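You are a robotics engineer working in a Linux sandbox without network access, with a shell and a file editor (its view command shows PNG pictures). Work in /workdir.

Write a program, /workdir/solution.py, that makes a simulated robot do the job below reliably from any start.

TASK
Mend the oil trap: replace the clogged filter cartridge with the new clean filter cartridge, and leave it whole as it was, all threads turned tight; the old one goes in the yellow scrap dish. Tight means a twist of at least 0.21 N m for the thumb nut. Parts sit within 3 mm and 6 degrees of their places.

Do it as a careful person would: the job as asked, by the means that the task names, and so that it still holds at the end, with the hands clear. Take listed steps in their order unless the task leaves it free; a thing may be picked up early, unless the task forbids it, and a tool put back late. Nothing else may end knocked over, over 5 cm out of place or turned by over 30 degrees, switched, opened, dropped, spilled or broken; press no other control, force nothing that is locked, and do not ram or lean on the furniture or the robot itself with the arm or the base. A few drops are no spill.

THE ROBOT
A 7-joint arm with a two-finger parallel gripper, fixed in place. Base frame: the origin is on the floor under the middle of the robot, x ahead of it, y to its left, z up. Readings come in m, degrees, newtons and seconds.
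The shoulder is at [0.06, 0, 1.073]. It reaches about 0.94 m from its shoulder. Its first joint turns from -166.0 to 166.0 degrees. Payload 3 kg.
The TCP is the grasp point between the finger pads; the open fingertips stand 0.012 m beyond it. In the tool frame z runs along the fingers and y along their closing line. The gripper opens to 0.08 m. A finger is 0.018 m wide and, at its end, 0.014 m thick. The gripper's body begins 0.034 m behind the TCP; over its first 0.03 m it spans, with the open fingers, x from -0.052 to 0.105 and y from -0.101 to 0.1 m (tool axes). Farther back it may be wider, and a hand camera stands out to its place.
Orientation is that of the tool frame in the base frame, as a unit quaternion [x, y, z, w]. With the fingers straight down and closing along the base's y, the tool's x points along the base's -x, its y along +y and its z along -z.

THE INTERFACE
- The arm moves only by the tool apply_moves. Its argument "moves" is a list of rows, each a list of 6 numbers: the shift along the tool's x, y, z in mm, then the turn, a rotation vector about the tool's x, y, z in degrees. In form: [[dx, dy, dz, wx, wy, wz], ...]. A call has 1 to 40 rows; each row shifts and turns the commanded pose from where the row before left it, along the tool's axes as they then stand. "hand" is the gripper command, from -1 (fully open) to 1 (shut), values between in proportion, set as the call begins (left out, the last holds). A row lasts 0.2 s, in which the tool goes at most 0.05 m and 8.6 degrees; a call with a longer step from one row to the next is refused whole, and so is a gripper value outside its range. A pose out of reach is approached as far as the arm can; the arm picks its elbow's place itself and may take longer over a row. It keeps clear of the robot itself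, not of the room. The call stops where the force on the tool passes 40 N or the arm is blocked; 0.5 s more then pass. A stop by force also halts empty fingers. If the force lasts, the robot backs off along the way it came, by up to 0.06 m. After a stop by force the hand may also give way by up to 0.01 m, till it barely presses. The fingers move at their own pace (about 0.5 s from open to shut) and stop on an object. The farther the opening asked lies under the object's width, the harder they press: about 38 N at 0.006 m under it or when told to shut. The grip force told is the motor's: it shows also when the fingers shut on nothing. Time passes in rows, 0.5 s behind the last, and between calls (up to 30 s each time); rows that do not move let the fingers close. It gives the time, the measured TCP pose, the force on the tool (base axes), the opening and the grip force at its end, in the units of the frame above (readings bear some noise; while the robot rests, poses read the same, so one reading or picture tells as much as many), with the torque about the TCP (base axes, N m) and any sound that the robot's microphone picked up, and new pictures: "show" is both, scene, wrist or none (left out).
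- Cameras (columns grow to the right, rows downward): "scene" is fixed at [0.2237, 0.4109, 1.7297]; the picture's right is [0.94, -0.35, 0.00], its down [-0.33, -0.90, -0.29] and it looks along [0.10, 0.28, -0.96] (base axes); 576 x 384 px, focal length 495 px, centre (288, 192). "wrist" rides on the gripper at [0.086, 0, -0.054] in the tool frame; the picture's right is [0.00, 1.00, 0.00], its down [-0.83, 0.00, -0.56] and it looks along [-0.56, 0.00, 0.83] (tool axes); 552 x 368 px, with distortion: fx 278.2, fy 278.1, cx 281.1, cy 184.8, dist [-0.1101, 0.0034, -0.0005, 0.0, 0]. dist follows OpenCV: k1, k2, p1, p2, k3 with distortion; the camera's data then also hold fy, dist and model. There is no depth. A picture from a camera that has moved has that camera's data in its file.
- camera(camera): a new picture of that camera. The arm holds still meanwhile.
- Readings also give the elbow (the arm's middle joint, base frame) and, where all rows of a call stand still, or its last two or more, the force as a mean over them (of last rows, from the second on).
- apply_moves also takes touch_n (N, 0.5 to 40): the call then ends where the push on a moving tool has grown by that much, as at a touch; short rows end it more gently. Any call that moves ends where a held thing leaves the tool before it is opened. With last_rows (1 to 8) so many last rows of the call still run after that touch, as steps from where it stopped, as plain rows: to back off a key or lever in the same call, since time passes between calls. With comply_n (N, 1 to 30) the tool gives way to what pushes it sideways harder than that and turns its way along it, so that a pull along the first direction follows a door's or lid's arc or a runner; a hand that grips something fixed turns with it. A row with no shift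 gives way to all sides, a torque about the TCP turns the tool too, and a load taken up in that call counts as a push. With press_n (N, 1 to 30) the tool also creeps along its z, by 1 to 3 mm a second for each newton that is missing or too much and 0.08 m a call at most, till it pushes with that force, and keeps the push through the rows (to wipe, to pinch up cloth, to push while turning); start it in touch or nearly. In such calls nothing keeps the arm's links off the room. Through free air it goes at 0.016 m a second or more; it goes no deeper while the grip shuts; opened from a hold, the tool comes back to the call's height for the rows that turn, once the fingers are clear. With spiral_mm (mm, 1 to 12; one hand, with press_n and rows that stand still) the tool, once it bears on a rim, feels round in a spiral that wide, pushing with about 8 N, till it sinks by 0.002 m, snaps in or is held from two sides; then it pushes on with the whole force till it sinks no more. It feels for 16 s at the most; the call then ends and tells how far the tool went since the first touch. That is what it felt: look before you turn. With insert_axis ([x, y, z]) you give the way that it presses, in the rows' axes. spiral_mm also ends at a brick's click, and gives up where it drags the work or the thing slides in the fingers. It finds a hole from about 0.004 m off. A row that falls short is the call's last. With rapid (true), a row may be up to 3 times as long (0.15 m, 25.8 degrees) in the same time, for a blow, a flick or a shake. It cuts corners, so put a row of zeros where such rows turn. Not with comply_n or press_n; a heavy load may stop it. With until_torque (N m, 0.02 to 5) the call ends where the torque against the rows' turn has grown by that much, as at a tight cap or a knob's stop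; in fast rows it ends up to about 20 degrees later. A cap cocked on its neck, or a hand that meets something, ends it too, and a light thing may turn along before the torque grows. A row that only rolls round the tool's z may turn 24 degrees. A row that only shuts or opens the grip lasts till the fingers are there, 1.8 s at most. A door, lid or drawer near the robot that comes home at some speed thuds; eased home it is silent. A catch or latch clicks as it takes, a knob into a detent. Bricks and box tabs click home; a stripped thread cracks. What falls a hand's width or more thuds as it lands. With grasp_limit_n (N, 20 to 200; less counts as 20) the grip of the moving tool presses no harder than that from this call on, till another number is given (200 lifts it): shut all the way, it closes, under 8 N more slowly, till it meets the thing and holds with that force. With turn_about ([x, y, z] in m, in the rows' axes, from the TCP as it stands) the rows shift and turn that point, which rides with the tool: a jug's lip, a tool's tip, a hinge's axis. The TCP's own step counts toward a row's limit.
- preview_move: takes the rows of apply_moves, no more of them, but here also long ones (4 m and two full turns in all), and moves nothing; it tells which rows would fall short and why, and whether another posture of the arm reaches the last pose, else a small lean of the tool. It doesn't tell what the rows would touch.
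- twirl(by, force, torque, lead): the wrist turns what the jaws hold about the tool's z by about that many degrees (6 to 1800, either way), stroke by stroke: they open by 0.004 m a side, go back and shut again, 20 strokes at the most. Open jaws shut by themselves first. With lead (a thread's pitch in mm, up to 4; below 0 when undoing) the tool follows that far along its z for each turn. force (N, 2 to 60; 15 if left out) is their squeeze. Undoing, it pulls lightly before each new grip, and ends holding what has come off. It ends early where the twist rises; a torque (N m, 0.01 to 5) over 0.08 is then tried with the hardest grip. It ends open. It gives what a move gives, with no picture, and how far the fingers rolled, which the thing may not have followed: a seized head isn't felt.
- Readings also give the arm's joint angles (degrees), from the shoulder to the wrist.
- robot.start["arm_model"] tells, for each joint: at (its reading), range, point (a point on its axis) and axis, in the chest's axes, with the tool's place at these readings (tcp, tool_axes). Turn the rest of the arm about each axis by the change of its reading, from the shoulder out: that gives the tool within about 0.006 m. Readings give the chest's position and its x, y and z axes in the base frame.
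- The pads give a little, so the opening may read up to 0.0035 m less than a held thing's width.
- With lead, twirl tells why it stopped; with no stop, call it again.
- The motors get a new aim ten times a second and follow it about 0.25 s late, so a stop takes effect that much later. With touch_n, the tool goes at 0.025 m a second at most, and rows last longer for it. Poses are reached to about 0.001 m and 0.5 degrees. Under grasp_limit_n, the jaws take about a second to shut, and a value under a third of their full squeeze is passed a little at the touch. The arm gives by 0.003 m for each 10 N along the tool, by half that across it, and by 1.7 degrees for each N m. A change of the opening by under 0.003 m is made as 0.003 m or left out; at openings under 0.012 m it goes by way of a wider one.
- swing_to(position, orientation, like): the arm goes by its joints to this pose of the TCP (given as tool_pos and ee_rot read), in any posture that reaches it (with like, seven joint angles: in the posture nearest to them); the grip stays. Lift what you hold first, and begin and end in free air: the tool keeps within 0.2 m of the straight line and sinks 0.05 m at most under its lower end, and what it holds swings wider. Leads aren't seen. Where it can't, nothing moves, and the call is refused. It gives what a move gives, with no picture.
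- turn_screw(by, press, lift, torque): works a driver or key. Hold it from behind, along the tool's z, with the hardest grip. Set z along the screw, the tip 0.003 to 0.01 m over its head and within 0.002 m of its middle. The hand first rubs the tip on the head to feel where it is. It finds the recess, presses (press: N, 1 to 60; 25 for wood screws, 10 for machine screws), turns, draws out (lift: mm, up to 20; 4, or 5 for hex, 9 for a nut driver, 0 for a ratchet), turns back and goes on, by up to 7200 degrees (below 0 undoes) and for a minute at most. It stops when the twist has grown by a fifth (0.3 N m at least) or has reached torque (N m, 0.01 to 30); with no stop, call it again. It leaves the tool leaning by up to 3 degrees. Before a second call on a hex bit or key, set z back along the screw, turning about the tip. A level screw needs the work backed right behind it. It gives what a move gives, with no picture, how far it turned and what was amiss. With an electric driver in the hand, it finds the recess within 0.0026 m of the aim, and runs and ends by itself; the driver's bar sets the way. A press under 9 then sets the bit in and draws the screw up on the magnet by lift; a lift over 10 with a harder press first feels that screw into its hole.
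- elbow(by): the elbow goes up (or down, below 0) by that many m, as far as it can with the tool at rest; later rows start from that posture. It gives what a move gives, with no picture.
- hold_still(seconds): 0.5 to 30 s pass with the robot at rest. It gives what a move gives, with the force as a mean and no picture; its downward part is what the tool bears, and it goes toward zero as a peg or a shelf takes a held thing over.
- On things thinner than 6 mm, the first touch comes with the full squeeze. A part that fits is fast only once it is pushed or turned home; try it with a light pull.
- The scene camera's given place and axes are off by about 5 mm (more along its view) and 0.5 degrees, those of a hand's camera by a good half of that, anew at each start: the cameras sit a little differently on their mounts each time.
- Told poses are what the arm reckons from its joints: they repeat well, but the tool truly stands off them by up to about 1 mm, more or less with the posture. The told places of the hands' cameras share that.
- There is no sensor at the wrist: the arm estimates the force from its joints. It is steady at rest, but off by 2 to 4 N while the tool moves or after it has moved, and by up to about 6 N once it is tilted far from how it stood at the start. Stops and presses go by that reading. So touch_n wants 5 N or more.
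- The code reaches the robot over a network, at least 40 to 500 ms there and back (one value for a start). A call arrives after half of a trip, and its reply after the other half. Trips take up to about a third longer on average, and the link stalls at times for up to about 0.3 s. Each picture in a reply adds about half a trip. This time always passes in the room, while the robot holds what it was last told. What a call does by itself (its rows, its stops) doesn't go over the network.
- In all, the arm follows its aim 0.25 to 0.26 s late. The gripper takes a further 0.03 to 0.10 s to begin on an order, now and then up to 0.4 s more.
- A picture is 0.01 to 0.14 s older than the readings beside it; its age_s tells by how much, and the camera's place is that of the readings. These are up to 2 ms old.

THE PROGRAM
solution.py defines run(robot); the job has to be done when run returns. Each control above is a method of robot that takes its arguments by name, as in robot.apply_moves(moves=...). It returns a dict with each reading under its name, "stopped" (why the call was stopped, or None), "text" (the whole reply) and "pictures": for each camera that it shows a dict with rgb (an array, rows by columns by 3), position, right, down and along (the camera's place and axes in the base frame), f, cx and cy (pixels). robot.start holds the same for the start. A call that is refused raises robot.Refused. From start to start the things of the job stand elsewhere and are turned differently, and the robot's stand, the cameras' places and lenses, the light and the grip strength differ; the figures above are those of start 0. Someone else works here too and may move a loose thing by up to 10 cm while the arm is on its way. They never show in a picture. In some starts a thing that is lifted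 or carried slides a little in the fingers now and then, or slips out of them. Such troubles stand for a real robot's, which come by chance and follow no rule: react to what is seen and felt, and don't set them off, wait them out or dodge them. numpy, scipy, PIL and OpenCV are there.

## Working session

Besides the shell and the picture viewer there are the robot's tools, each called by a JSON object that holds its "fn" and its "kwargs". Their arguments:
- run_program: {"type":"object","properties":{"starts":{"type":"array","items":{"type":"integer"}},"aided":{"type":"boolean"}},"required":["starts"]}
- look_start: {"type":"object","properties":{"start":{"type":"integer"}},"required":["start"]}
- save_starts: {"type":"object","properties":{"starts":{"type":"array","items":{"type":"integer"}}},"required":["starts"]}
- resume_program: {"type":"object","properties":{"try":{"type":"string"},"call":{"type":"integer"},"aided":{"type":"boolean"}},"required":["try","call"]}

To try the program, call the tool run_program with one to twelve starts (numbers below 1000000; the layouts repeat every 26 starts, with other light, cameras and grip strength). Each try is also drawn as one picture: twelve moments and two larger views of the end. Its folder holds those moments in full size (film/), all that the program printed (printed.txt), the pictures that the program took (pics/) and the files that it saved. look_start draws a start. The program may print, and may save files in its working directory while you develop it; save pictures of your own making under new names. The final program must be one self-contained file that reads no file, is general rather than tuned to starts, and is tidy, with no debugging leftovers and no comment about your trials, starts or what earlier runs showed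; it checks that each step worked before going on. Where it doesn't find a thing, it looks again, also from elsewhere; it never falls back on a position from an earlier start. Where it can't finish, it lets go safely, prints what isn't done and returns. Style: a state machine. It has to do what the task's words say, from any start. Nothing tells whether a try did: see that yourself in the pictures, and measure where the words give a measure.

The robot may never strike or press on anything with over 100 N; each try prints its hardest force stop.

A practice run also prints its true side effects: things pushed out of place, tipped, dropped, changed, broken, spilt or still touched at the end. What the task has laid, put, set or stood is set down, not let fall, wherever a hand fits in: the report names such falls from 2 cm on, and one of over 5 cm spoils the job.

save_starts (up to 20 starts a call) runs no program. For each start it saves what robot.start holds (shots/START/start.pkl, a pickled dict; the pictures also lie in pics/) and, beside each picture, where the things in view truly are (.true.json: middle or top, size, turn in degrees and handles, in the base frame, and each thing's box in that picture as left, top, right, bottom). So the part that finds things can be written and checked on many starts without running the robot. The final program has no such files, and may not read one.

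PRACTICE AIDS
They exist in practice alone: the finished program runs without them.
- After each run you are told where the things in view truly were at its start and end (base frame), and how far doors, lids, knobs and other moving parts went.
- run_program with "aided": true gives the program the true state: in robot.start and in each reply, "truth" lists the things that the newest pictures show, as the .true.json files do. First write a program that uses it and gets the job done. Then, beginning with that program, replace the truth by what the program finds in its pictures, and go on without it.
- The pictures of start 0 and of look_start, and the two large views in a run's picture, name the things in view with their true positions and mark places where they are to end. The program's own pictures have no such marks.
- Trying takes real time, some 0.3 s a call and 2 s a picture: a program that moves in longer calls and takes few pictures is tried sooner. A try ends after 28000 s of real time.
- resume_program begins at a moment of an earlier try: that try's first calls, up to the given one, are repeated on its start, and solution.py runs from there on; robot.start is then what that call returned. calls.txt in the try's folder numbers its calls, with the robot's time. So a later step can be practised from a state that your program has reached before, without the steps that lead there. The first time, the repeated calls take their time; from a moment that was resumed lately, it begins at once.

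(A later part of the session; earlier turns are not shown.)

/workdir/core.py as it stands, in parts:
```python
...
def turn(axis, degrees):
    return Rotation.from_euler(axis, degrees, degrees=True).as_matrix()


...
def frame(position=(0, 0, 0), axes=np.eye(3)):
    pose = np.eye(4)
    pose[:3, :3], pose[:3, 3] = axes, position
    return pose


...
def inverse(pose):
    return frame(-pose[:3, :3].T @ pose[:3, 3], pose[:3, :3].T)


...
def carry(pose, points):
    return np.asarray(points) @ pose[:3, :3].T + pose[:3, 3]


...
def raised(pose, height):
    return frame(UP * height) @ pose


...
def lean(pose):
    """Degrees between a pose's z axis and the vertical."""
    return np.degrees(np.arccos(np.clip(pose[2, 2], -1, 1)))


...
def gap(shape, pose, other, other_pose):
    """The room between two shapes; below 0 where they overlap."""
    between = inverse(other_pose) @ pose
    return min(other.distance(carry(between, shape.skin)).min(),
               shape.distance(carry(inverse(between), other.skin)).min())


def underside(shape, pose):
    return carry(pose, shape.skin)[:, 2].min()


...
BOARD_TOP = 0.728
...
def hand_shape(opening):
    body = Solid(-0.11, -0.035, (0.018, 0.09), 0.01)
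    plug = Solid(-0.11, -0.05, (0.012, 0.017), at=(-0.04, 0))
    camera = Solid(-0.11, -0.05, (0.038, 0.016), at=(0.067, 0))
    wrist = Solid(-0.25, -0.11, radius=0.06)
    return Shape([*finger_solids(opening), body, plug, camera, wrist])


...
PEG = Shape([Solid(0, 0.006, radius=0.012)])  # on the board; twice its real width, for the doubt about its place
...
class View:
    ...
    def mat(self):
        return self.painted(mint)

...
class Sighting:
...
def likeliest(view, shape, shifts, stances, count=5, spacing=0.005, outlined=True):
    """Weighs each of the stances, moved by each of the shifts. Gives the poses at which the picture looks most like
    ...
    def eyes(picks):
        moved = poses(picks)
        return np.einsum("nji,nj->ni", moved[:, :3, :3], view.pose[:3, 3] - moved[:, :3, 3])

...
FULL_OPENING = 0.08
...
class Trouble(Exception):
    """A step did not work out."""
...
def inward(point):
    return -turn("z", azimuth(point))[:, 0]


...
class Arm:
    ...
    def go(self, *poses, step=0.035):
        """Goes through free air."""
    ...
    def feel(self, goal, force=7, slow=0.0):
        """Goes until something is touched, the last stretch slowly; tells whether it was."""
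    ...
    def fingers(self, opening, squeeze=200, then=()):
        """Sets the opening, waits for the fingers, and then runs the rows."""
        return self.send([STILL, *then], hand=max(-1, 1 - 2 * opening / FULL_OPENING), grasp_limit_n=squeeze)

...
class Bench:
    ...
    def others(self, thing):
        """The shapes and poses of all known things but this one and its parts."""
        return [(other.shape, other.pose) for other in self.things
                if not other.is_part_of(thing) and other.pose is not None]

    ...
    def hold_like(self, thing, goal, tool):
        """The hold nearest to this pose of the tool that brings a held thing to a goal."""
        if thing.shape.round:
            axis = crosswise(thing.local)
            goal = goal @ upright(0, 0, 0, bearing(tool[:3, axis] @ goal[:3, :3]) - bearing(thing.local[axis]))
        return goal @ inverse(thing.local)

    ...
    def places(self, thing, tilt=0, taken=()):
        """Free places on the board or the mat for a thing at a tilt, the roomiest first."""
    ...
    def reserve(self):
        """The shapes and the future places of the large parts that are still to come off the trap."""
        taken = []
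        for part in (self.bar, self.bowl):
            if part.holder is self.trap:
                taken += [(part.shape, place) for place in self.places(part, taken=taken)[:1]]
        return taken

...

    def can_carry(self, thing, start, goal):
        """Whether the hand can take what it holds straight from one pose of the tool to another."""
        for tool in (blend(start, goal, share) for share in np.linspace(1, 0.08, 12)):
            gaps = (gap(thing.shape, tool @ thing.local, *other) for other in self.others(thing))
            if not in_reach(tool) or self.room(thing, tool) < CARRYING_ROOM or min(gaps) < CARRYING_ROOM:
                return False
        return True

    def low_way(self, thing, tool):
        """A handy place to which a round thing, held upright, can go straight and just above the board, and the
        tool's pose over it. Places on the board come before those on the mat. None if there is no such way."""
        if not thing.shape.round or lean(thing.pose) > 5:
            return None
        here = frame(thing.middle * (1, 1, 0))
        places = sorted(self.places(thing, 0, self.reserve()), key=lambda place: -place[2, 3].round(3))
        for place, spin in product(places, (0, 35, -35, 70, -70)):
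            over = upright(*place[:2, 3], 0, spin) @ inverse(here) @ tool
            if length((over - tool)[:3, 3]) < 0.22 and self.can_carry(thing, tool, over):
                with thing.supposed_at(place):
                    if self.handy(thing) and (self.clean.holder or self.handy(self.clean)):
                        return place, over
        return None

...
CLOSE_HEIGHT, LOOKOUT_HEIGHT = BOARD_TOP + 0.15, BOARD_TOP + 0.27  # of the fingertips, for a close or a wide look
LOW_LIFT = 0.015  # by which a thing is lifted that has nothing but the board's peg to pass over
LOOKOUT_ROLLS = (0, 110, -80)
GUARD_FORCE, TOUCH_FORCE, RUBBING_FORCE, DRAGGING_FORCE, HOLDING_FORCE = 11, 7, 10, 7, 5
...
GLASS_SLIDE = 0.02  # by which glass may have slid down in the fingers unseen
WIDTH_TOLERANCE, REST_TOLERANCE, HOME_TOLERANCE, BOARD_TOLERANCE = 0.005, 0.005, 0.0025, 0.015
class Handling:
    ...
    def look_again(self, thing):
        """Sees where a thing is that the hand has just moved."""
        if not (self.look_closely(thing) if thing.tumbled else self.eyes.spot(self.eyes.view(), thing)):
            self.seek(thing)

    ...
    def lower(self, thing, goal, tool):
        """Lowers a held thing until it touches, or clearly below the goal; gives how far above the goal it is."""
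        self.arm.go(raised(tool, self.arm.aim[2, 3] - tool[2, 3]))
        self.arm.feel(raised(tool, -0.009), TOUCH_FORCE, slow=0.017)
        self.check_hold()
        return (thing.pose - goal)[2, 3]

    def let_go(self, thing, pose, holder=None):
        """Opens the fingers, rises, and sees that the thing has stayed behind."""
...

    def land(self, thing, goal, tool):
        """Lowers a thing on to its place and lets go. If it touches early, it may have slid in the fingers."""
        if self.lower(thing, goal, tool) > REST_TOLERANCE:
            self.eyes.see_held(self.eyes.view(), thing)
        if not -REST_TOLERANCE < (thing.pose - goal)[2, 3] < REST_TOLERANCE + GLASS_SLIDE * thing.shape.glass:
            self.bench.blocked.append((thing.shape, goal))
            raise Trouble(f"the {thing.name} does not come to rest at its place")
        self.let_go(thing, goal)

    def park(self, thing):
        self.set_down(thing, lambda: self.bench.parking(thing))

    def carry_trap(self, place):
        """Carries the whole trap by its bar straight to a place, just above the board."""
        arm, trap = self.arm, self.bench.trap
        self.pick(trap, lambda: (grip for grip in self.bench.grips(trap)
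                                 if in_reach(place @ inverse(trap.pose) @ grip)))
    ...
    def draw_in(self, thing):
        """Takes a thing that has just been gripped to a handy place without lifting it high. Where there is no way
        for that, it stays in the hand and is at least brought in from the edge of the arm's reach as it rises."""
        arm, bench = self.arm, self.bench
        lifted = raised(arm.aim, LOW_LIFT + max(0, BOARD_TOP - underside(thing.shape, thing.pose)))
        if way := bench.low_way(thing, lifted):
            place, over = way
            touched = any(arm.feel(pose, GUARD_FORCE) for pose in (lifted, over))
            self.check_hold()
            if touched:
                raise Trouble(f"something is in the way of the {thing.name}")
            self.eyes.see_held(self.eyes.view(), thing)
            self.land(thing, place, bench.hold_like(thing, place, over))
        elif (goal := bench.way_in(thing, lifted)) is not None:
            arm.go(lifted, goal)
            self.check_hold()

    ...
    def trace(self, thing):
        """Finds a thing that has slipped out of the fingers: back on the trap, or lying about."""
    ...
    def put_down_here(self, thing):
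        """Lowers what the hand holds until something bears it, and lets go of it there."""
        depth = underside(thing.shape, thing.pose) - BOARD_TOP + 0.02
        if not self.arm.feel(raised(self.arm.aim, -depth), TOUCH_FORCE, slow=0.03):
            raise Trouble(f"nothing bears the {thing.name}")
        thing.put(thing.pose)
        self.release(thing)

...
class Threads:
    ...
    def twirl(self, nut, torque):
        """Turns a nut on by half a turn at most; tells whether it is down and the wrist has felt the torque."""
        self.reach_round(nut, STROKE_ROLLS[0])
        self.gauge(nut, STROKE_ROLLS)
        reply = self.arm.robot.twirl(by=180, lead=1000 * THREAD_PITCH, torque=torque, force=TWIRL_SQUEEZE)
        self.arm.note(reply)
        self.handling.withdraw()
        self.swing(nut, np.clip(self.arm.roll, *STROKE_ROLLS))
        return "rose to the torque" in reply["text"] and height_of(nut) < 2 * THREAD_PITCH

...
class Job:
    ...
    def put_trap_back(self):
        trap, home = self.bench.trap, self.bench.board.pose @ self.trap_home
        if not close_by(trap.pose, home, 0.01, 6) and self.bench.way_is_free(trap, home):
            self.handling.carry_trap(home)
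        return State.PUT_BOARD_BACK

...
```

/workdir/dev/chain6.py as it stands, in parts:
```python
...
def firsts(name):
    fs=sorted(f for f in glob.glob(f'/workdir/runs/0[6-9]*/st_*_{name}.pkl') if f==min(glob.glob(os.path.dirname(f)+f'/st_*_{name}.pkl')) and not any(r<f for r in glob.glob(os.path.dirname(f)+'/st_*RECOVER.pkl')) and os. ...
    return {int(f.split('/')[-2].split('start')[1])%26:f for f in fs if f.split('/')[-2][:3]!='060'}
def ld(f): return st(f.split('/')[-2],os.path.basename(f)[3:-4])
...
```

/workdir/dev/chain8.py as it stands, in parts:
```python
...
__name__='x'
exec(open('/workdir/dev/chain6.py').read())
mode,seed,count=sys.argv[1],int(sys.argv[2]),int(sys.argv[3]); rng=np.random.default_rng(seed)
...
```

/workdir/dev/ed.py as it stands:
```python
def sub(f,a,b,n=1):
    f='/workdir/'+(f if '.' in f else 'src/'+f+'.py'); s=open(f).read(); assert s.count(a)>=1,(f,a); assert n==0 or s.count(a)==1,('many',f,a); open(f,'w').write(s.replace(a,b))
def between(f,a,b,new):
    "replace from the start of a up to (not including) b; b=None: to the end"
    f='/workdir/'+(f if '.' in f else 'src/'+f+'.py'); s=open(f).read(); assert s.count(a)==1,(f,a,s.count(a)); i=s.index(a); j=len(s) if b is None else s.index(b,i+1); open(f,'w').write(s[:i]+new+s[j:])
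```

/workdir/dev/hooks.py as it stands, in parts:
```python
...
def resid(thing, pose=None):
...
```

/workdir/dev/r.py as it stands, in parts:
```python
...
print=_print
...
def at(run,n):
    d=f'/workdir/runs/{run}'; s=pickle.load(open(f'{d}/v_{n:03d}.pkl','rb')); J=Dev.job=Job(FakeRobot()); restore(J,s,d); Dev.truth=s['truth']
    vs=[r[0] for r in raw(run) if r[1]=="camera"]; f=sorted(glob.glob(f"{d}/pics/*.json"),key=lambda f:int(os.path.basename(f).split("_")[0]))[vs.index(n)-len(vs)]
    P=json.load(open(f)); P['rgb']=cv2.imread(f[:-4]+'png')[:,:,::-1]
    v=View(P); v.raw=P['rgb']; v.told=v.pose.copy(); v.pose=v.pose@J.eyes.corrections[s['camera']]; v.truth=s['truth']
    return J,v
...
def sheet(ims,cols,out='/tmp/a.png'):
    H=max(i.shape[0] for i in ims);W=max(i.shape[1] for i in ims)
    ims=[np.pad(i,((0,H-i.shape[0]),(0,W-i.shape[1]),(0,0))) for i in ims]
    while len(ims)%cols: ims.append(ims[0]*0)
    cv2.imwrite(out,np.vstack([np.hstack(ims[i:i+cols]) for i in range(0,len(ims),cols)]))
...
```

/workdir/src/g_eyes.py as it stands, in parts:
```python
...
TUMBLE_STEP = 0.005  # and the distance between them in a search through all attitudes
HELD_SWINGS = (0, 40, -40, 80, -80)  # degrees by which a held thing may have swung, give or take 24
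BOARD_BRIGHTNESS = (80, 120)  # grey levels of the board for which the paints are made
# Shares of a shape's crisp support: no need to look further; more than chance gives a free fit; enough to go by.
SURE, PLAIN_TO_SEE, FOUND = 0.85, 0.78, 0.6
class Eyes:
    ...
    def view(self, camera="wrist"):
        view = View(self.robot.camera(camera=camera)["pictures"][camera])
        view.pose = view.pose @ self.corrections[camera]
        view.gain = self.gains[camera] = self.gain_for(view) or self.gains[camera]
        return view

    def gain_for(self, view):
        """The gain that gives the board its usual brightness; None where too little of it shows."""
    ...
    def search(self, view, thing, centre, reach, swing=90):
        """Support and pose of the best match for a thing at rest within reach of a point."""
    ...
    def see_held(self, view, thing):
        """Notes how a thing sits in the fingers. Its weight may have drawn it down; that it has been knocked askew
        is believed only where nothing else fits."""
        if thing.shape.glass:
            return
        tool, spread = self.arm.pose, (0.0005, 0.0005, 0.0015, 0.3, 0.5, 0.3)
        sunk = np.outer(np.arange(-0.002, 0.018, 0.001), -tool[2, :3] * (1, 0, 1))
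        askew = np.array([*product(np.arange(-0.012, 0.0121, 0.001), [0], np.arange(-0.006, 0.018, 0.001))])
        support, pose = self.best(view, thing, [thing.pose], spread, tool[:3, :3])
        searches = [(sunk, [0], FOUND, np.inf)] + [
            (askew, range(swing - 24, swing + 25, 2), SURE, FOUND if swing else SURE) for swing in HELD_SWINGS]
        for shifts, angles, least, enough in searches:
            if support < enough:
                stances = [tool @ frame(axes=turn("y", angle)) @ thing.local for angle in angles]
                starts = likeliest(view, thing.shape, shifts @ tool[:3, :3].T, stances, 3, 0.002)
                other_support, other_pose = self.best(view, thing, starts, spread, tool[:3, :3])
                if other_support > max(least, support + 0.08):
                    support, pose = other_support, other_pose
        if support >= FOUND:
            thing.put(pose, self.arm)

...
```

```bash
cd /workdir && cat > /tmp/e1.py <<'E'
import sys; sys.path.insert(0,'dev')
from ed import *
between('g_eyes','''        searches = [(sunk''','''                other_support, other_pose = self.best''','''        slight, wide = [range(-24, 25, 2)], np.r_[-96:-24:2, 26:98:2].reshape(-1, 6)
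        for shifts, swings, least, enough in ((sunk, [[0]], FOUND, np.inf), (askew, slight, SURE, SURE),
                                              (askew, wide, SURE, FOUND)):
            if support < enough:
                starts = [start for angles in swings for start in likeliest(
                    view, thing.shape, shifts @ tool[:3, :3].T,
                    [tool @ frame(axes=turn("y", angle)) @ thing.local for angle in angles], 3, 0.002)]
''')
sub('g_eyes','''HELD_SWINGS = (0, 40, -40, 80, -80)  # degrees by which a held thing may have swung, give or take 24
''','')
E
python3 /tmp/e1.py; cat > /tmp/t1.py <<'E'
import sys
sys.path.insert(0,"/workdir/dev")
from r import *
for n in (26,29,32,35,38,41,45,48,51,54,57,63):
    J,v=at('102_start594',n); v.gain=J.eyes.gain_for(v) or J.eyes.gains['wrist']
    t=J.bench.clean; t0=time.time(); J.eyes.see_held(v,t)
    print(n,round(lean(t.pose),1),round(time.time()-t0,1),resid(t))
E
python3 /tmp/t1.py; grep -h "see_held" runs/0[5-9]*/log.txt runs/1*/log.txt | wc -l; grep -H "see_held" runs/0[5-9]*/log.txt runs/1*/log.txt | python3 -c "
import sys,re
for l in sys.stdin:
    m=re.search(r'None \[([^\]]*)\]',l)
    if not m or not m.group(1): continue
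    s=[float(x) for x in m.group(1).split(',')]
    if len(s)>=3 and max(s[-3:])<0.85 and 'bowl' not in l and '594' not in l: print(l.strip()[:210])
" | tail -70
```

```text
26 60.6 3.1 err [0.45 3.23 1.25] tilt 60.6/58 tool-err [-2.99 -1.56  0.9 ] local [-15.7    0.32  55.17]
29 65.7 2.5 err [0.08 6.11 1.37] tilt 65.7/61 tool-err [-5.24 -2.26  2.57] local [-21.23  -0.1   54.31]
32 80.3 2.5 err [2.45 6.31 8.49] tilt 80.3/61 tool-err [-10.38  -2.13  -2.39] local [-30.6   -0.19  47.62]
35 77.6 2.6 err [2.28 7.33 4.17] tilt 77.6/67 tool-err [-8.4  -1.85  1.57] local [-30.35  -0.07  50.14]
38 80.4 2.5 err [0.75 6.83 5.56] tilt 80.4/67 tool-err [-8.46 -2.56 -0.16] local [-31.03   0.23  48.86]
41 82.4 2.6 err [1.02 5.28 3.14] tilt 82.4/73 tool-err [-5.72 -2.36  0.73] local [-31.69   0.01  47.8 ]
45 80.2 2.6 err [2.36 6.83 4.02] tilt 80.2/69 tool-err [-8.04 -1.3   1.42] local [-31.77   0.68  49.35]
48 80.4 2.6 err [ 1.2   1.16 -0.  ] tilt 80.4/81 tool-err [-1.02 -1.01  0.86] local [-28.79  -0.29  47.28]
51 87.8 2.5 err [3.19 3.02 3.4 ] tilt 87.8/80 tool-err [-5.51  0.66  0.16] local [-36.35  -0.13  44.4 ]
54 84.0 2.5 err [ 2.92  1.95 -0.25] tilt 84.0/84 tool-err [-2.54 -0.07  2.44] local [-32.96  -0.22  45.95]
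57 0.2 2.7 err [-24.43 -15.85  -3.9 ] tilt 0.2/84 tool-err [ 24.89   0.84 -15.59] local [27.59  0.04 30.25]
63 80.4 2.7 err [ 2.96  1.26 -0.43] tilt 80.4/82 tool-err [-2.18  0.22  2.39] local [-30.63  -0.18  48.05]
2105
runs/054_start324/log.txt:[138 286] see_held clamp bar None [0.82, 0.82, 0.82] err [1.  0.1 0.2] tilt 0.3/0 dyaw -0.6 tool-err [-1.  -0.2 -0.2] local [ 0.3 -0.2 13. ] (0.4s)
runs/054_start326/log.txt:[142 284] see_held clamp bar None [0.81, 0.81, 0.81] err [-0.4  0.4  0. ] tilt 0.2/0 dyaw -0.1 tool-err [-0.5 -0.1 -0. ] local [-0.1  0.3 13. ] (0.4s)
runs/054_start327/log.txt:[134 264] see_held clamp bar None [0.83, 0.83, 0.83] err [ 1.1 -0.9  0.1] tilt 0.2/0 dyaw 0.1 tool-err [ 0.9 -1.1 -0.1] local [ 0.1 -0.3 13.2] (0.4s)
runs/054_start328/log.txt:[125 270] see_held clamp bar None [0.79, 0.79, 0.79] err [-0.5 -0.   0.2] tilt 0.2/0 dyaw 0.3 tool-err [-0.2  0.4 -0.2] local [ 0.1  0.5 14. ] (0.4s)
runs/054_start329/log.txt:[156 312] see_held clamp bar None [0.8, 0.8, 0.79] err [0.2 0.2 0.3] tilt 0.4/0 dyaw 0.2 tool-err [-0.3  0.  -0.3] local [ 0.3  0.2 13.1] (0.5s)
runs/054_start335/log.txt:[141 309] see_held clamp bar None [0.82, 0.82, 0.82] err [-0.3  0.1  1.2] tilt 0.3/1 dyaw -0.4 tool-err [ 0.3  0.1 -1.2] local [-0.2 -0.1 12.7] (0.4s)
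runs/061_start348/log.txt:[144 294] see_held clamp bar None [0.83, 0.83, 0.83] err [-0.5 -0.7  0.2] tilt 0.2/0 dyaw -0.5 tool-err [ 0.6  0.7 -0.2] local [-0.3  0.1 13.7] (0.5s)
runs/061_start355/log.txt:[146 344] see_held clamp bar None [0.78, 0.78, 0.78] err [0.4 0.1 0.5] tilt 0.3/0 dyaw -0.3 tool-err [-0.3 -0.2 -0.5] local [-0.1 -0.7 13.7] (0.5s)
runs/061_start358/log.txt:[220 438] see_held clamp bar None [0.81, 0.81, 0.81, 0.83, 0.83, 0.83] err [-0.  -0.5  0.1] tilt 0.2/0 dyaw 0.4 tool-err [ 0.1 -0.4 -0.1] local [-0.3 -0.  12.2] (0.5s)
runs/061_start358/log.txt:[223 441] see_held clamp bar None [0.84, 0.84, 0.84] err [-0.3 -0.1 -0.2] tilt 0.6/0 dyaw 0.4 tool-err [ 0.3 -0.1  0.2] local [-0.1 -0.3 12.3] (0.6s)
runs/063_start362/log.txt:[214 402] see_held clamp bar None [0.97, 0.84, 0.84, 0.84] err [ 0.3 -0.3  0.4] tilt 0.2/0 dyaw -0.3 tool-err [ 0.4  0.1 -0.4] local [ 0.2  0.3 12.9] (0.6s)
runs/063_start365/log.txt:[137 276] see_held clamp bar None [0.74, 0.74, 0.54] err [ 0.  -0.1  0.8] tilt 0.1/0 dyaw 0.1 tool-err [ 0.  -0.1 -0.8] local [-0.   0.8 13.1] (0.5s)
runs/066_start387/log.txt:[20 367] see_held clamp bar None [0.96, 0.78, 0.78, 0.77] err [-0.9  0.2  0.8] tilt 0.2/180 dyaw -0.7 tool-err [-0.9 -0.2 -0.8] local [-30.2   0.2  14. ] (0.5s)
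runs/067_start393/log.txt:[40 504] see_held clamp bar None [0.91, 0.63, 0.63, 0.63] err [-0.4  0.8  0.7] tilt 0.2/180 dyaw 0.3 tool-err [-0.4 -0.8 -0.7] local [-49.7   0.3  14.8] (0.4s)
runs/068_start400/log.txt:[137 299] see_held clamp bar None [0.81, 0.81, 0.81] err [0.4 0.1 0.7] tilt 0.2/0 dyaw -0.4 tool-err [ 0.  -0.4 -0.7] local [ 0.2 -0.4 13.1] (0.5s)
runs/068_start402/log.txt:[156 344] see_held clamp bar None [0.94, 0.76, 0.76, 0.75] err [-1.3  0.2  0.2] tilt 0.2/0 dyaw -0.3 tool-err [ 1.2  0.5 -0.2] local [-29.3   0.7  15. ] (0.5s)
runs/068_start402/log.txt:[458 994] see_held first thumb nut None [0.07, 0.21, 0.14, 0.0, 0.21, 0.43] err [-2.4  1.4 -3.7] tilt 0.0/45 yaw -118.0 tool-err [3.6 1.3 2.6] local [ 5.6 -0.  16.8] (0.4s)
runs/068_start402/log.txt:[461 997] see_held first thumb nut None [0.01, 0.22, 0.41] err [-2.4  1.3 -4. ] tilt 0.0/45 yaw -118.0 tool-err [3.7 1.1 2.9] local [ 5.6 -0.  16.8] (0.4s)
runs/068_start402/log.txt:[477 1022] see_held first thumb nut None [0.11, 0.21, 0.59] err [-2.7  2.2 -4.2] tilt 0.2/43 yaw -130.0 tool-err [4.5 1.1 2.8] local [ 5.6 -0.  16.8] (0.5s)
runs/068_start402/log.txt:[498 1065] see_held first thumb nut None [0.21, 0.25, 0.24, 0.12, 0.2, 0.44] err [-2.5  1.2 -6.4] tilt 0.2/62 yaw -102.0 tool-err [0.4 2.7 6.4] local [ 0.2 -0.  15.5] (0.5s)
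runs/068_start402/log.txt:[501 1068] see_held first thumb nut None [0.04, 0.16, 0.4] err [-2.9  0.5 -6.4] tilt 0.4/61 yaw -102.0 tool-err [1.1 2.6 6.4] local [ 0.2 -0.  15.5] (0.6s)
runs/068_start403/log.txt:[409 940] see_held clamp bar None [0.92, 0.73, 0.73, 0.7] err [ 0.5 -0.3  0.2] tilt 0.3/0 dyaw -0.6 tool-err [ 0.5  0.1 -0.2] local [-50.3  -0.2  14.7] (0.4s)
runs/068_start404/log.txt:[149 293] see_held clamp bar None [0.84, 0.84, 0.84] err [-0.8 -0.5  1.1] tilt 0.3/0 dyaw -0.1 tool-err [-0.7  0.6 -1.1] local [ 0.1  0.  12.2] (0.6s)
runs/068_start404/log.txt:[309 639] see_held clamp bar None [0.64, 0.64, 0.64, 0.77, 0.77, 0.78] err [-0.3  0.2  0.7] tilt 0.1/0 dyaw 0.1 tool-err [-0.6 -0.2 -0.5] local [-42.7  -0.5  32.8] (0.4s)
runs/068_start405/log.txt:[161 333] see_held clamp bar None [0.83, 0.83, 0.38] err [-0.2 -0.2  0.7] tilt 0.4/0 dyaw -0.3 tool-err [ 0.2  0.2 -0.7] local [ 0.6  0.3 12.8] (0.4s)
runs/068_start406/log.txt:[160 322] see_held clamp bar None [0.81, 0.81, 0.81] err [-1.   0.   0.7] tilt 0.1/0 dyaw 0.2 tool-err [-0.5  0.8 -0.7] local [ 0.6  0.3 13.5] (0.5s)
runs/068_start407/log.txt:[164 368] see_held clamp bar None [0.82, 0.82, 0.82] err [ 0.7 -0.4  0.5] tilt 0.1/0 dyaw 0.0 tool-err [ 0.8  0.  -0.5] local [ 0.2 -0.  12.5] (0.5s)
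runs/069_start409/log.txt:[84 190] see_held first thumb nut None [0.9, 0.68, 0.66, 0.81] err [-0.5 -0.6  0.3] tilt 104.0/76 yaw 152.0 tool-err [-0.8 -0.1  0.1] local [-1.2 -0.3  0.9] (0.4s)
runs/069_start412/log.txt:[98 243] see_held first thumb nut None [1.06, 0.66, 0.67, 0.84] err [-1.1 -0.8  0.5] tilt 104.0/75 yaw -69.0 tool-err [-1.4  0.5  0.1] local [-1.  -0.1  1.2] (0.4s)
runs/070_start24/log.txt:[255 585] see_held clamp bar None [0.91, 0.83, 0.83, 0.83] err [-0.7 -0.   0.5] tilt 0.2/0 dyaw -0.3 tool-err [-0.6  0.2 -0.5] local [-0.4 -0.  14.2] (0.6s)
runs/070_start300/log.txt:[152 282] see_held clamp bar None [0.77, 0.77, 0.77] err [-0.2  0.3  1. ] tilt 0.2/0 dyaw 0.0 tool-err [-0.3 -0.1 -1. ] local [-0.8  0.1 12.9] (0.4s)
runs/070_start368/log.txt:[316 651] see_held first thumb nut None [0.78, 0.78, 0.78, 0.8, 0.8, 0.83] err [-0.8  0.4 -0.2] tilt 0.1/0 yaw -62.0 tool-err [0.1 0.9 0.2] local [-0.5  0.3 14.3] (0.5s)
runs/070_start387/log.txt:[145 327] see_held clamp bar None [0.82, 0.82, 0.82] err [-1.  -0.8  0.3] tilt 0.3/0 dyaw -0.2 tool-err [-0.1  1.3 -0.3] local [ 0.7  0.1 13.7] (0.4s)
runs/073_start417/log.txt:[132 290] see_held clamp bar None [0.79, 0.79, 0.79] err [-0.4  0.7  0.6] tilt 0.4/0 dyaw -0.1 tool-err [-0.5  0.7 -0.6] local [ 0.7 -0.  13.6] (0.4s)
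runs/074_start417/log.txt:[131 291] see_held clamp bar None [0.73, 0.73, 0.73] err [ 0.   0.5 -0.2] tilt 0.5/0 dyaw 0.2 tool-err [-0.3  0.4  0.2] local [-0.1  0.1 12.5] (0.5s)
runs/084_start528/log.txt:[132 284] see_held clamp bar None [0.82, 0.83, 0.82] err [0.6 0.6 0.9] tilt 0.5/0 dyaw 0.4 tool-err [ 0.8 -0.  -0.9] local [-0.5 -0.2 13.2] (0.4s)
runs/084_start534/log.txt:[144 281] see_held clamp bar None [0.79, 0.79, 0.79] err [-0.  -1.1 -0.3] tilt 0.1/0 dyaw 1.0 tool-err [0.5 0.9 0.3] local [-0.2 -0.5 13. ] (0.6s)
runs/086_start505/log.txt:[149 299] see_held clamp bar None [0.79, 0.79, 0.79] err [-0.5  0.8  0.7] tilt 0.3/0 dyaw 0.3 tool-err [-0.3  0.9 -0.7] local [-0.2  0.1 12.4] (0.4s)
runs/089_start536/log.txt:[123 244] see_held clamp bar None [0.71, 0.71, 0.71] err [0.4 0.  0.4] tilt 0.1/0 dyaw -0.5 tool-err [ 0.2 -0.4 -0.4] local [ 0.4 -0.1 13.1] (0.5s)
runs/089_start537/log.txt:[150 293] see_held clamp bar None [0.79, 0.79, 0.79] err [ 1.  -0.   0.2] tilt 0.2/0 dyaw -0.0 tool-err [-0.7 -0.7 -0.2] local [ 0.   0.4 13.5] (0.5s)
runs/089_start547/log.txt:[137 265] see_held clamp bar None [0.72, 0.72, 0.72] err [-0.4  0.6  0.2] tilt 0.1/0 dyaw 0.2 tool-err [ 0.1  0.8 -0.2] local [ 0.2  0.6 13.5] (0.5s)
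runs/094_start551/log.txt:[141 282] see_held clamp bar None [0.84, 0.48, 0.6] err [0.1 0.3 0.2] tilt 0.3/0 dyaw 0.0 tool-err [-0.3 -0.  -0.2] local [-1.5  1.  13.5] (0.5s)
runs/094_start554/log.txt:[140 277] see_held clamp bar None [0.84, 0.84, 0.84] err [ 0.  -0.6  0.4] tilt 0.3/0 dyaw -0.4 tool-err [-0.4  0.4 -0.4] local [ 0.2  0.6 13. ] (0.5s)
runs/094_start555/log.txt:[224 429] see_held clamp bar None [0.84, 0.84, 0.84] err [ 1.1 -0.6  0.2] tilt 0.5/1 dyaw -0.1 tool-err [-1.2 -0.  -0.2] local [-0.1  0.3 12.5] (0.5s)
runs/094_start558/log.txt:[127 266] see_held clamp bar None [0.84, 0.84, 0.84] err [-0.4 -0.   0.4] tilt 0.3/0 dyaw 0.5 tool-err [ 0.4  0.1 -0.4] local [ 0.4  0.2 15.3] (0.5s)
runs/095_start560/log.txt:[144 281] see_held clamp bar None [0.75, 0.75, 0.75] err [-0.6  0.1  0.7] tilt 0.4/0 dyaw 0.1 tool-err [-0.6  0.3 -0.7] local [ 0.8  0.1 13.2] (0.4s)
runs/095_start561/log.txt:[141 274] see_held clamp bar None [0.74, 0.74, 0.64] err [-0.3 -0.  -0.1] tilt 0.1/0 dyaw 0.1 tool-err [0.  0.3 0.1] local [ 0.4  0.9 12.9] (0.4s)
runs/095_start562/log.txt:[123 241] see_held clamp bar None [0.75, 0.75, 0.75] err [ 0.2 -0.4  0.2] tilt 0.2/0 dyaw 0.1 tool-err [ 0.4  0.1 -0.2] local [ 0.1  0.1 13.8] (0.4s)
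runs/095_start562/log.txt:[165 321] see_held clean cartridge None [0.98, 0.29, 0.26, 0.44] err [-215.4  -78.8  139.1] tilt 0.5/0 tool-err [ 206.9   96.3 -140.9] local [-0.8 -0.1 42.4] (0.3s)
runs/095_start562/log.txt:[169 328] see_held clean cartridge None [0.16, 0.16, 0.49] err [-214.3  -77.7   54.2] tilt 0.4/0 tool-err [207.   96.2 -52.8] local [-0.8 -0.1 42.4] (0.3s)
runs/095_start562/log.txt:[175 341] see_held clean cartridge None [0.13, 0.19, 0.28] err [-377.9 -115.6  140.1] tilt 0.1/0 tool-err [ 289.   270.1 -139. ] local [-0.8 -0.1 42.4] (0.3s)
runs/095_start562/log.txt:[180 359] see_held clean cartridge None [0.44, 0.44, 0.42] err [-358.7  -47.3  140.4] tilt 0.4/0 tool-err [ 354.7   69.9 -141.2] local [-0.8 -0.1 42.4] (0.4s)
runs/095_start562/log.txt:[186 378] see_held clean cartridge None [0.08, 0.25, 0.44] err [-429.7 -176.1  140.5] tilt 0.2/0 tool-err [ 463.6   21.5 -141.4] local [-0.8 -0.1 42.4] (0.4s)
runs/095_start562/log.txt:[192 398] see_held clean cartridge None [0.1, 0.1, 0.18] err [-198.6 -197.4  139.9] tilt 0.5/0 tool-err [ 193.4 -203.1 -139.1] local [-0.8 -0.1 42.4] (0.3s)
runs/095_start562/log.txt:[197 416] see_held clean cartridge None [0.12, 0.14, 0.27] err [-129.6 -197.   140.2] tilt 0.2/0 tool-err [ 100.  -212.7 -141.4] local [-0.8 -0.1 42.4] (0.4s)
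runs/095_start562/log.txt:[203 436] see_held clean cartridge None [0.26, 0.26, 0.46] err [-268.4 -197.9  140.1] tilt 0.3/0 tool-err [ 330.    53.3 -138.1] local [-0.8 -0.1 42.4] (0.4s)
runs/095_start562/log.txt:[209 457] see_held clean cartridge None [0.1, 0.13, 0.21] err [ -59.6 -196.6  140. ] tilt 0.2/0 tool-err [ 136.8 -152.2 -141.1] local [-0.8 -0.1 42.4] (0.3s)
runs/095_start562/log.txt:[214 477] see_held clean cartridge None [0.22, 0.28, 0.52] err [-338.8 -197.3  140.1] tilt 0.3/0 tool-err [ 362.1  150.5 -140. ] local [-0.8 -0.1 42.4] (0.4s)
runs/095_start562/log.txt:[219 492] see_held clean cartridge None [0.12, 0.02, 0.37] err [  12.2 -196.8  139.5] tilt 0.5/0 tool-err [  55.9 -189.  -139.7] local [-0.8 -0.1 42.4] (0.2s)
runs/095_start562/log.txt:[224 507] see_held clean cartridge None [0.15, 0.26, 0.5] err [-458.7 -116.3  139.9] tilt 0.1/0 tool-err [ 286.8  376.5 -139.6] local [-0.8 -0.1 42.4] (0.3s)
runs/095_start563/log.txt:[140 273] see_held clamp bar None [0.78, 0.79, 0.78] err [0.3 0.5 0. ] tilt 0.1/0 dyaw -0.6 tool-err [-0.6  0.1 -0. ] local [ 0.4  0.2 13. ] (0.4s)
runs/095_start566/log.txt:[141 313] see_held clamp bar None [0.82, 0.82, 0.58] err [-0.2 -0.4  0.1] tilt 0.1/0 dyaw -0.6 tool-err [ 0.4  0.3 -0.1] local [-0.3  0.4 16.2] (0.4s)
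runs/095_start570/log.txt:[210 476] see_held clamp bar None [0.83, 0.83, 0.83] err [ 0.4 -0.7  0. ] tilt 0.2/0 dyaw -0.3 tool-err [ 0.6  0.5 -0. ] local [-1.3  0.4 12.7] (0.3s)
runs/096_start568/log.txt:[188 446] see_held clamp bar None [0.82, 0.82, 0.82] err [-1.   0.7 -0.2] tilt 0.3/0 dyaw 0.2 tool-err [-1.2  0.2  0.2] local [ 1.1  0.1 14.1] (0.5s)
runs/096_start568/log.txt:[282 653] see_held clamp bar None [0.84, 0.84, 0.84] err [-0.8 -0.  -0.2] tilt 0.2/0 dyaw -0.4 tool-err [-0.8  0.3  0.2] local [ 0.7  0.1 13.4] (0.4s)
runs/102_start591/log.txt:[155 356] see_held clamp bar None [0.77, 0.77, 0.78] err [-0.6 -0.6  0.7] tilt 0.3/0 dyaw -0.9 tool-err [-0.2  0.8 -0.7] local [-0.7  0.1 12.4] (0.5s)
runs/102_start595/log.txt:[134 266] see_held clamp bar None [0.8, 0.8, 0.45] err [0.3 0.7 0.1] tilt 0.2/0 dyaw -0.9 tool-err [-0.3  0.7 -0.1] local [ 0.3  0.4 13.7] (0.3s)
runs/102_start595/log.txt:[210 408] see_held clamp bar None [0.89, 0.33, 0.84, 0.65] err [ 0.2  0.1 -0. ] tilt 0.7/1 dyaw 0.1 tool-err [-0.2  0.1  0. ] local [ 1.3  0.5 17.2] (0.3s)
runs/102_start595/log.txt:[213 410] see_held clamp bar None [0.83, 0.83, 0.63] err [ 0.1  0.2 -0.1] tilt 0.0/0 dyaw -0.8 tool-err [-0.1  0.2  0.1] local [ 1.2  0.3 17.1] (0.3s)
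```

```bash
cd /workdir && cat > /tmp/e1.py <<'E'
import sys; sys.path.insert(0,'dev')
from ed import *
between('h_hand','''    def land(self''','''    def park(self''','''    def land(self, thing, goal, tool):
        """Lowers a thing on to its place and lets go. If it touches early, it may have slid in the fingers. If it
        does not come to rest at a second place either, it is not held as it seems, and is let go and found anew."""
        if self.lower(thing, goal, tool) > REST_TOLERANCE:
            self.eyes.see_held(self.eyes.view(), thing)
        if -REST_TOLERANCE < (thing.pose - goal)[2, 3] < REST_TOLERANCE + GLASS_SLIDE * thing.shape.glass:
            return self.let_go(thing, goal)
        if any(shape is thing.shape for shape, _ in self.bench.blocked):
            self.bench.blocked.clear()
            self.put_down_here(thing)
            self.trace(thing)
        else:
            self.bench.blocked.append((thing.shape, goal))
        raise Trouble(f"the {thing.name} does not come to rest at its place")

''')
sub('h_hand','''            self.land(thing, place, bench.hold_like(thing, place, over))
''','''            if lean(thing.pose) < 5:
                self.land(thing, place, bench.hold_like(thing, place, over))
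''')
sub('h_hand','''        depth = underside(thing.shape, thing.pose) - BOARD_TOP + 0.02
        if not self.arm.feel(raised(self.arm.aim, -depth), TOUCH_FORCE, slow=0.03):
''','''        depth = underside(hand_shape(FULL_OPENING), self.arm.aim) - BOARD_TOP + 0.02
        if not self.arm.feel(raised(self.arm.aim, -depth), TOUCH_FORCE, slow=depth):
''')
sub('h_hand','''by which a thing is lifted that has nothing but the board's peg to pass over''','''by which a thing is lifted that has nothing to pass over''')
sub('f_bench','''        """Whether the hand can take what it holds straight from one pose of the tool to another."""
        for tool in (blend(start, goal, share) for share in np.linspace(1, 0.08, 12)):
            gaps = (gap(thing.shape, tool @ thing.local, *other) for other in self.others(thing))
''','''        """Whether the hand can take what it holds straight from one pose of the tool to another."""
        for tool in (blend(start, goal, share) for share in np.linspace(1, 0.08, 12)):
            gaps = (gap(thing.shape, tool @ thing.local, *other) for other in [*self.others(thing), *fixed])
''')
sub('f_bench','def can_carry(self, thing, start, goal):','def can_carry(self, thing, start, goal, fixed=()):')
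sub('f_bench','''        tool's pose over it. Places on the board come before those on the mat. None if there is no such way."""''',
'''        tool's pose over it. Places on the board come before those on the mat. The way keeps off the board's peg,
        which would trip a thing that slides down in the fingers. None if there is no such way."""''')
sub('f_bench','''        here = frame(thing.middle * (1, 1, 0))
''','''        here, peg = frame(thing.middle * (1, 1, 0)), (PEG, raised(self.peg.pose, LOW_LIFT))
''')
sub('f_bench','''self.can_carry(thing, tool, over):''','''self.can_carry(thing, tool, over, [peg]):''')
sub('i_nuts','''        return "rose to the torque"''','''        if reply["width"] < WIDTH_TOLERANCE:
            raise Trouble(f"the {nut.name} has left the fingers")
        return "rose to the torque"''')
sub('j_job','''        trap, home = self.bench.trap, self.bench.board.pose @ self.trap_home
''','''        trap, home = self.bench.trap, self.bench.board.pose @ self.trap_home
        self.handling.look_again(trap)
''')
E
python3 /tmp/e1.py; grep -n "class Mock" -A40 dev/chain*.py | head -80; tail -2 /tmp/n1.txt; grep -c FAIL /tmp/n1.txt
```

```text
dev/chain.py:14:class Mock(Handling):
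dev/chain.py-15-    line=''
dev/chain.py-16-    def pick(self,thing,grips=None):
dev/chain.py-17-        if self.held is thing: return
dev/chain.py-18-        g=next(iter((grips or (lambda:self.bench.grips(thing)))()),None)
dev/chain.py-19-        if g is None: raise Trouble('X')
dev/chain.py-20-        self.arm.pose=g; thing.put(thing.pose,self.arm)
dev/chain.py-21-        if not thing.awry: thing.fallen_at=None
dev/chain.py-22-        self.arm.pose=self.hover(g)
dev/chain.py-23-    def set_down(self,thing,goals,target=None):
dev/chain.py-24-        ways=((goal,tool) for goal in goals() for tool in self.bench.holds(thing,thing.local,goal,roll_of(self.arm.pose))[:1])
dev/chain.py-25-        goal,tool=next(ways,(None,None))
dev/chain.py-26-        if goal is None: raise Trouble('P')
dev/chain.py-27-        self.line+='%d>'%round(lean(goal)); p=thing.shape.levelled(goal); thing.put(p); thing.put(raised(p,self.bench.floor(thing.middle)-underside(thing.shape,p)))
dev/chain.py-28-    def seek(self,thing): pass
dev/chain.py-29-    def travel(self,g): pass
dev/chain.py-30-    def look_again(self,t): pass
dev/chain.py-31-    def drag(self,thing):
dev/chain.py-32-        w=self.bench.way_out(thing)
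dev/chain.py-33-        if w is None: raise Trouble('R' if radius(thing.middle)>0.8 else 'X')
dev/chain.py-34-        thing.put(w[1]); self.line+='d>'
dev/chain.py-35-    def tip_over(self,thing):
dev/chain.py-36-        thing.put(self.bench.push_over(thing)[2]); self.line+='t>'
dev/chain.py-37-def trial(J,th,pose):
dev/chain.py-38-    b,H=J.bench,J.handling; H.__class__=Mock; H.line=''
dev/chain.py-39-    saved=[(t,t.holder,t.local,t.fallen_at) for t in b.things]; tool=H.arm.pose
dev/chain.py-40-    th.put(pose); th.fallen_at=pose
dev/chain.py-41-    try: H.fetch(th,b.dish_places if th is b.clogged else lambda:[b.trap.pose@th.seat]); r='ok'
dev/chain.py-42-    except Trouble as e: r=str(e)
dev/chain.py-43-    for t,h,l,f in saved: t.holder,t.local,t.fallen_at=h,l,f
dev/chain.py-44-    H.arm.pose=tool
dev/chain.py-45-    return H.line,r
dev/chain.py-46-def fallen_pose(b,th,origin,rng,spread=0.05):
dev/chain.py-47-    sh=th.shape
dev/chain.py-48-    while True:
dev/chain.py-49-        c=origin[:3,3]+rng.exponential(spread)*turn('z',rng.uniform(0,360))[:,0]; c[2]=b.floor(c)+sh.span
dev/chain.py-50-        q=frame(c,turn('z',rng.uniform(0,360))@LYING)@frame(-sh.middle)
dev/chain.py-51-        if any(gap(sh,q,*o)<-0.001 for o in b.others(th)+[(BOARD,b.board.pose)]+b.fixtures(b.trap)) or SURROUNDINGS.beside(carry(inverse(b.board.pose),c))>0: continue
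dev/chain.py-52-        return q
dev/chain.py-53-def load(lay,part):
dev/chain.py-54-    J=st(*states()[lay]); b=J.bench
--
dev/chain7.py:5:class Mock2(Mock):
dev/chain7.py-6-    def travel(self,g): pass
dev/chain7.py-7-    def look_again(self,t): pass
dev/chain7.py-8-    def carry_trap(self,place):
dev/chain7.py-9-        trap=self.bench.trap
dev/chain7.py-10-        if next((g for g in self.bench.grips(trap) if in_reach(place@inverse(trap.pose)@g)),None) is None: raise Trouble('G')
dev/chain7.py-11-        self.line+='T%d>'%(1e3*length((place-trap.pose)[:3,3])); trap.put(place)
dev/chain7.py-12-    def slide_board(self,point):
dev/chain7.py-13-        b=self.bench; p=b.peg.middle; M=frame(point,turn('z',-9))@frame(-p); self.line+='B>'
dev/chain7.py-14-        for t in (b.board,b.dish,b.clean,b.trap): t.put(M@t.pose)
dev/chain7.py-15-by=firsts('READY_CARTRIDGE'); tot={}
dev/chain7.py-16-for lay in (list(map(int,sys.argv[2:])) or sorted(by)):
dev/chain7.py-17-    J=ld(by[lay]); b=J.bench; th=b.clean; P=th.pose; T=b.trap.pose; B=b.board.pose; D=b.dish.pose; rng=np.random.default_rng(lay); out=[]
dev/chain7.py-18-    if b.handy(th): continue
dev/chain7.py-19-    H=J.handling; H.__class__=Mock2; tool=H.arm.pose
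dev/chain7.py-20-    for i in range(int(sys.argv[1])):
dev/chain7.py-21-        b.trap.put(T); b.board.put(B); b.dish.put(D); H.arm.pose=tool; th.put(moved(b,th,P,rng)); H.line=''; r=radius(th.middle); t0=time.time()
dev/chain7.py-22-        if next(b.grips(th),None) is not None: tot['easy']=tot.get('easy',0)+1; continue
dev/chain7.py-23-        try: J.ready_cartridge(); J.bring_trap_near(); k='ok'
dev/chain7.py-24-        except Trouble as e: k=str(e)[:8]
dev/chain7.py-25-        tot[k]=tot.get(k,0)+1; out.append('%d:%s%s(%ds)'%(r*1e3,H.line,k,time.time()-t0))
dev/chain7.py-26-    print(lay,out,flush=True)
dev/chain7.py-27-print(tot)
92 14 c788 s833 d782 T36>0>0>0>0>0>sssssT37> ok 11s
93 15 c587 s755 d693 0>0>0>0>0>sssss ok 11s
0
```

```bash
cd /workdir && timeout 550 python3 dev/chain8.py o 1 8 2 4 7 11 18 19 22 0; grep "L(" /tmp/n1.txt | head -30
```

```text
0 2 c868 s699 d793 0>0>0>0>0>0>sssss ok 22s
1 4 c837 s856 d800 L(747,728,129)>T80>0>0>0>0>0>sssssT81> ok 16s
2 7 c837 s751 d777 0>0>0>0>0>0>sssss ok 30s
3 11 c870 s699 d715 L(778,728,103)>0>0>0>0>0>sssss ok 14s
4 18 c800 s739 d845 L(748,728,53)>0>0>0>0>0>sssss ok 14s
5 19 c862 s789 d804 L(751,728,144)>0>0>0>0>0>sssss ok 13s
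6 22 c873 s759 d806 0>0>0>0>0>0>sssss ok 22s
7 0 c816 s759 d785 90>0>0>0>0>0>0>sssss ok 21s
2 2 c868 s699 d791 L(731,728,158)>0>0>0>0>0>sssss ok 40s
4 4 c837 s856 d801 L(690,728,149)>T80>0>0>0>0>0>sssssT80> ok 17s
7 7 c840 s751 d774 L(777,728,123)>0>0>0>0>0>sssss ok 18s
11 11 c868 s699 d716 L(716,728,151)>0>0>0>0>0>sssss ok 40s
14 14 c794 s833 d780 L(656,728,144)>T36>0>0>0>0>0>sssssT36> ok 17s
18 18 c802 s739 d847 L(700,728,125)>0>0>0>0>0>sssss ok 15s
19 19 c861 s789 d804 L(762,728,139)>0>0>0>0>0>sssss ok 14s
22 22 c876 s759 d810 L(773,728,139)>0>0>0>0>0>sssss ok 17s
28 2 c867 s699 d792 L(777,728,178)>0>0>0>0>0>sssss ok 13s
30 4 c838 s856 d802 L(693,728,147)>T80>0>0>0>0>0>sssssT79> ok 19s
33 7 c836 s751 d779 L(777,728,115)>0>0>0>0>0>sssss ok 19s
37 11 c867 s699 d715 L(716,728,151)>0>0>0>0>0>sssss ok 17s
44 18 c803 s739 d847 L(708,728,117)>0>0>0>0>0>sssss ok 17s
45 19 c860 s789 d807 L(755,728,145)>0>0>0>0>0>sssss ok 13s
48 22 c869 s759 d804 L(765,728,143)>0>0>0>0>0>sssss ok 14s
54 2 c870 s699 d796 L(735,728,159)>0>0>0>0>0>sssss ok 13s
56 4 c836 s856 d801 L(754,728,101)>T80>0>0>0>0>0>sssssT80> ok 12s
59 7 c836 s751 d779 L(774,728,111)>0>0>0>0>0>sssss ok 16s
63 11 c870 s699 d719 L(722,728,148)>0>0>0>0>0>sssss ok 15s
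70 18 c802 s739 d843 L(702,728,126)>0>0>0>0>0>sssss ok 14s
71 19 c865 s789 d805 L(761,728,141)>0>0>0>0>0>sssss ok 13s
80 2 c870 s699 d792 L(736,728,160)>0>0>0>0>0>sssss ok 16s
82 4 c836 s856 d800 L(697,728,139)>T80>0>0>0>0>0>sssssT78> ok 14s
85 7 c837 s751 d776 L(777,728,117)>0>0>0>0>0>sssss ok 16s
89 11 c870 s699 d712 L(714,728,156)>0>0>0>0>0>sssss ok 30s
96 18 c800 s739 d845 L(703,728,116)>0>0>0>0>0>sssss ok 14s
97 19 c863 s789 d805 L(755,728,152)>0>0>0>0>0>sssss ok 12s
```

```bash
cd /workdir && cat > /tmp/t2.py <<'E'
import sys
__name__='x'
exec(open('/workdir/dev/chain6.py').read())
by=firsts('READY_CARTRIDGE'); ims=[]
for lay in (2,7,22,11,19,4):
    J=ld(by[lay]); b=J.bench; th=b.clean; I=inverse(b.board.pose)
    im=np.full((520,700,3),255,np.uint8)
    def px(p): q=carry(I,p); return (np.stack([350+q[...,0]*1000,240-q[...,1]*1000],-1)).astype(int)
    for t,c in ((b.board,(90,90,90)),(b.trap,(255,0,0)),(b.dish,(0,200,200)),(b.clean,(0,0,0)),(b.peg,(0,0,255))):
        cv2.polylines(im,[cv2.convexHull(px(carry(t.pose,t.shape.skin)))],True,c,1)
    res=b.reserve()
    for s,p in res: cv2.polylines(im,[cv2.convexHull(px(carry(p,s.skin)))],True,(200,0,200),1)
    for p in b.places(th,0,res): cv2.circle(im,tuple(map(int,px(p[:3,3]))),1,(0,160,0),-1)
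    cv2.line(im,tuple(map(int,px(th.middle))),tuple(map(int,px(th.middle+0.2*inward(th.middle)))),(150,150,150),1)
    cv2.putText(im,str(lay),(10,30),0,1,(0,0,0)); ims.append(im)
sheet(ims,3)
E
python3 /tmp/t2.py
```

```text
(no output)
```

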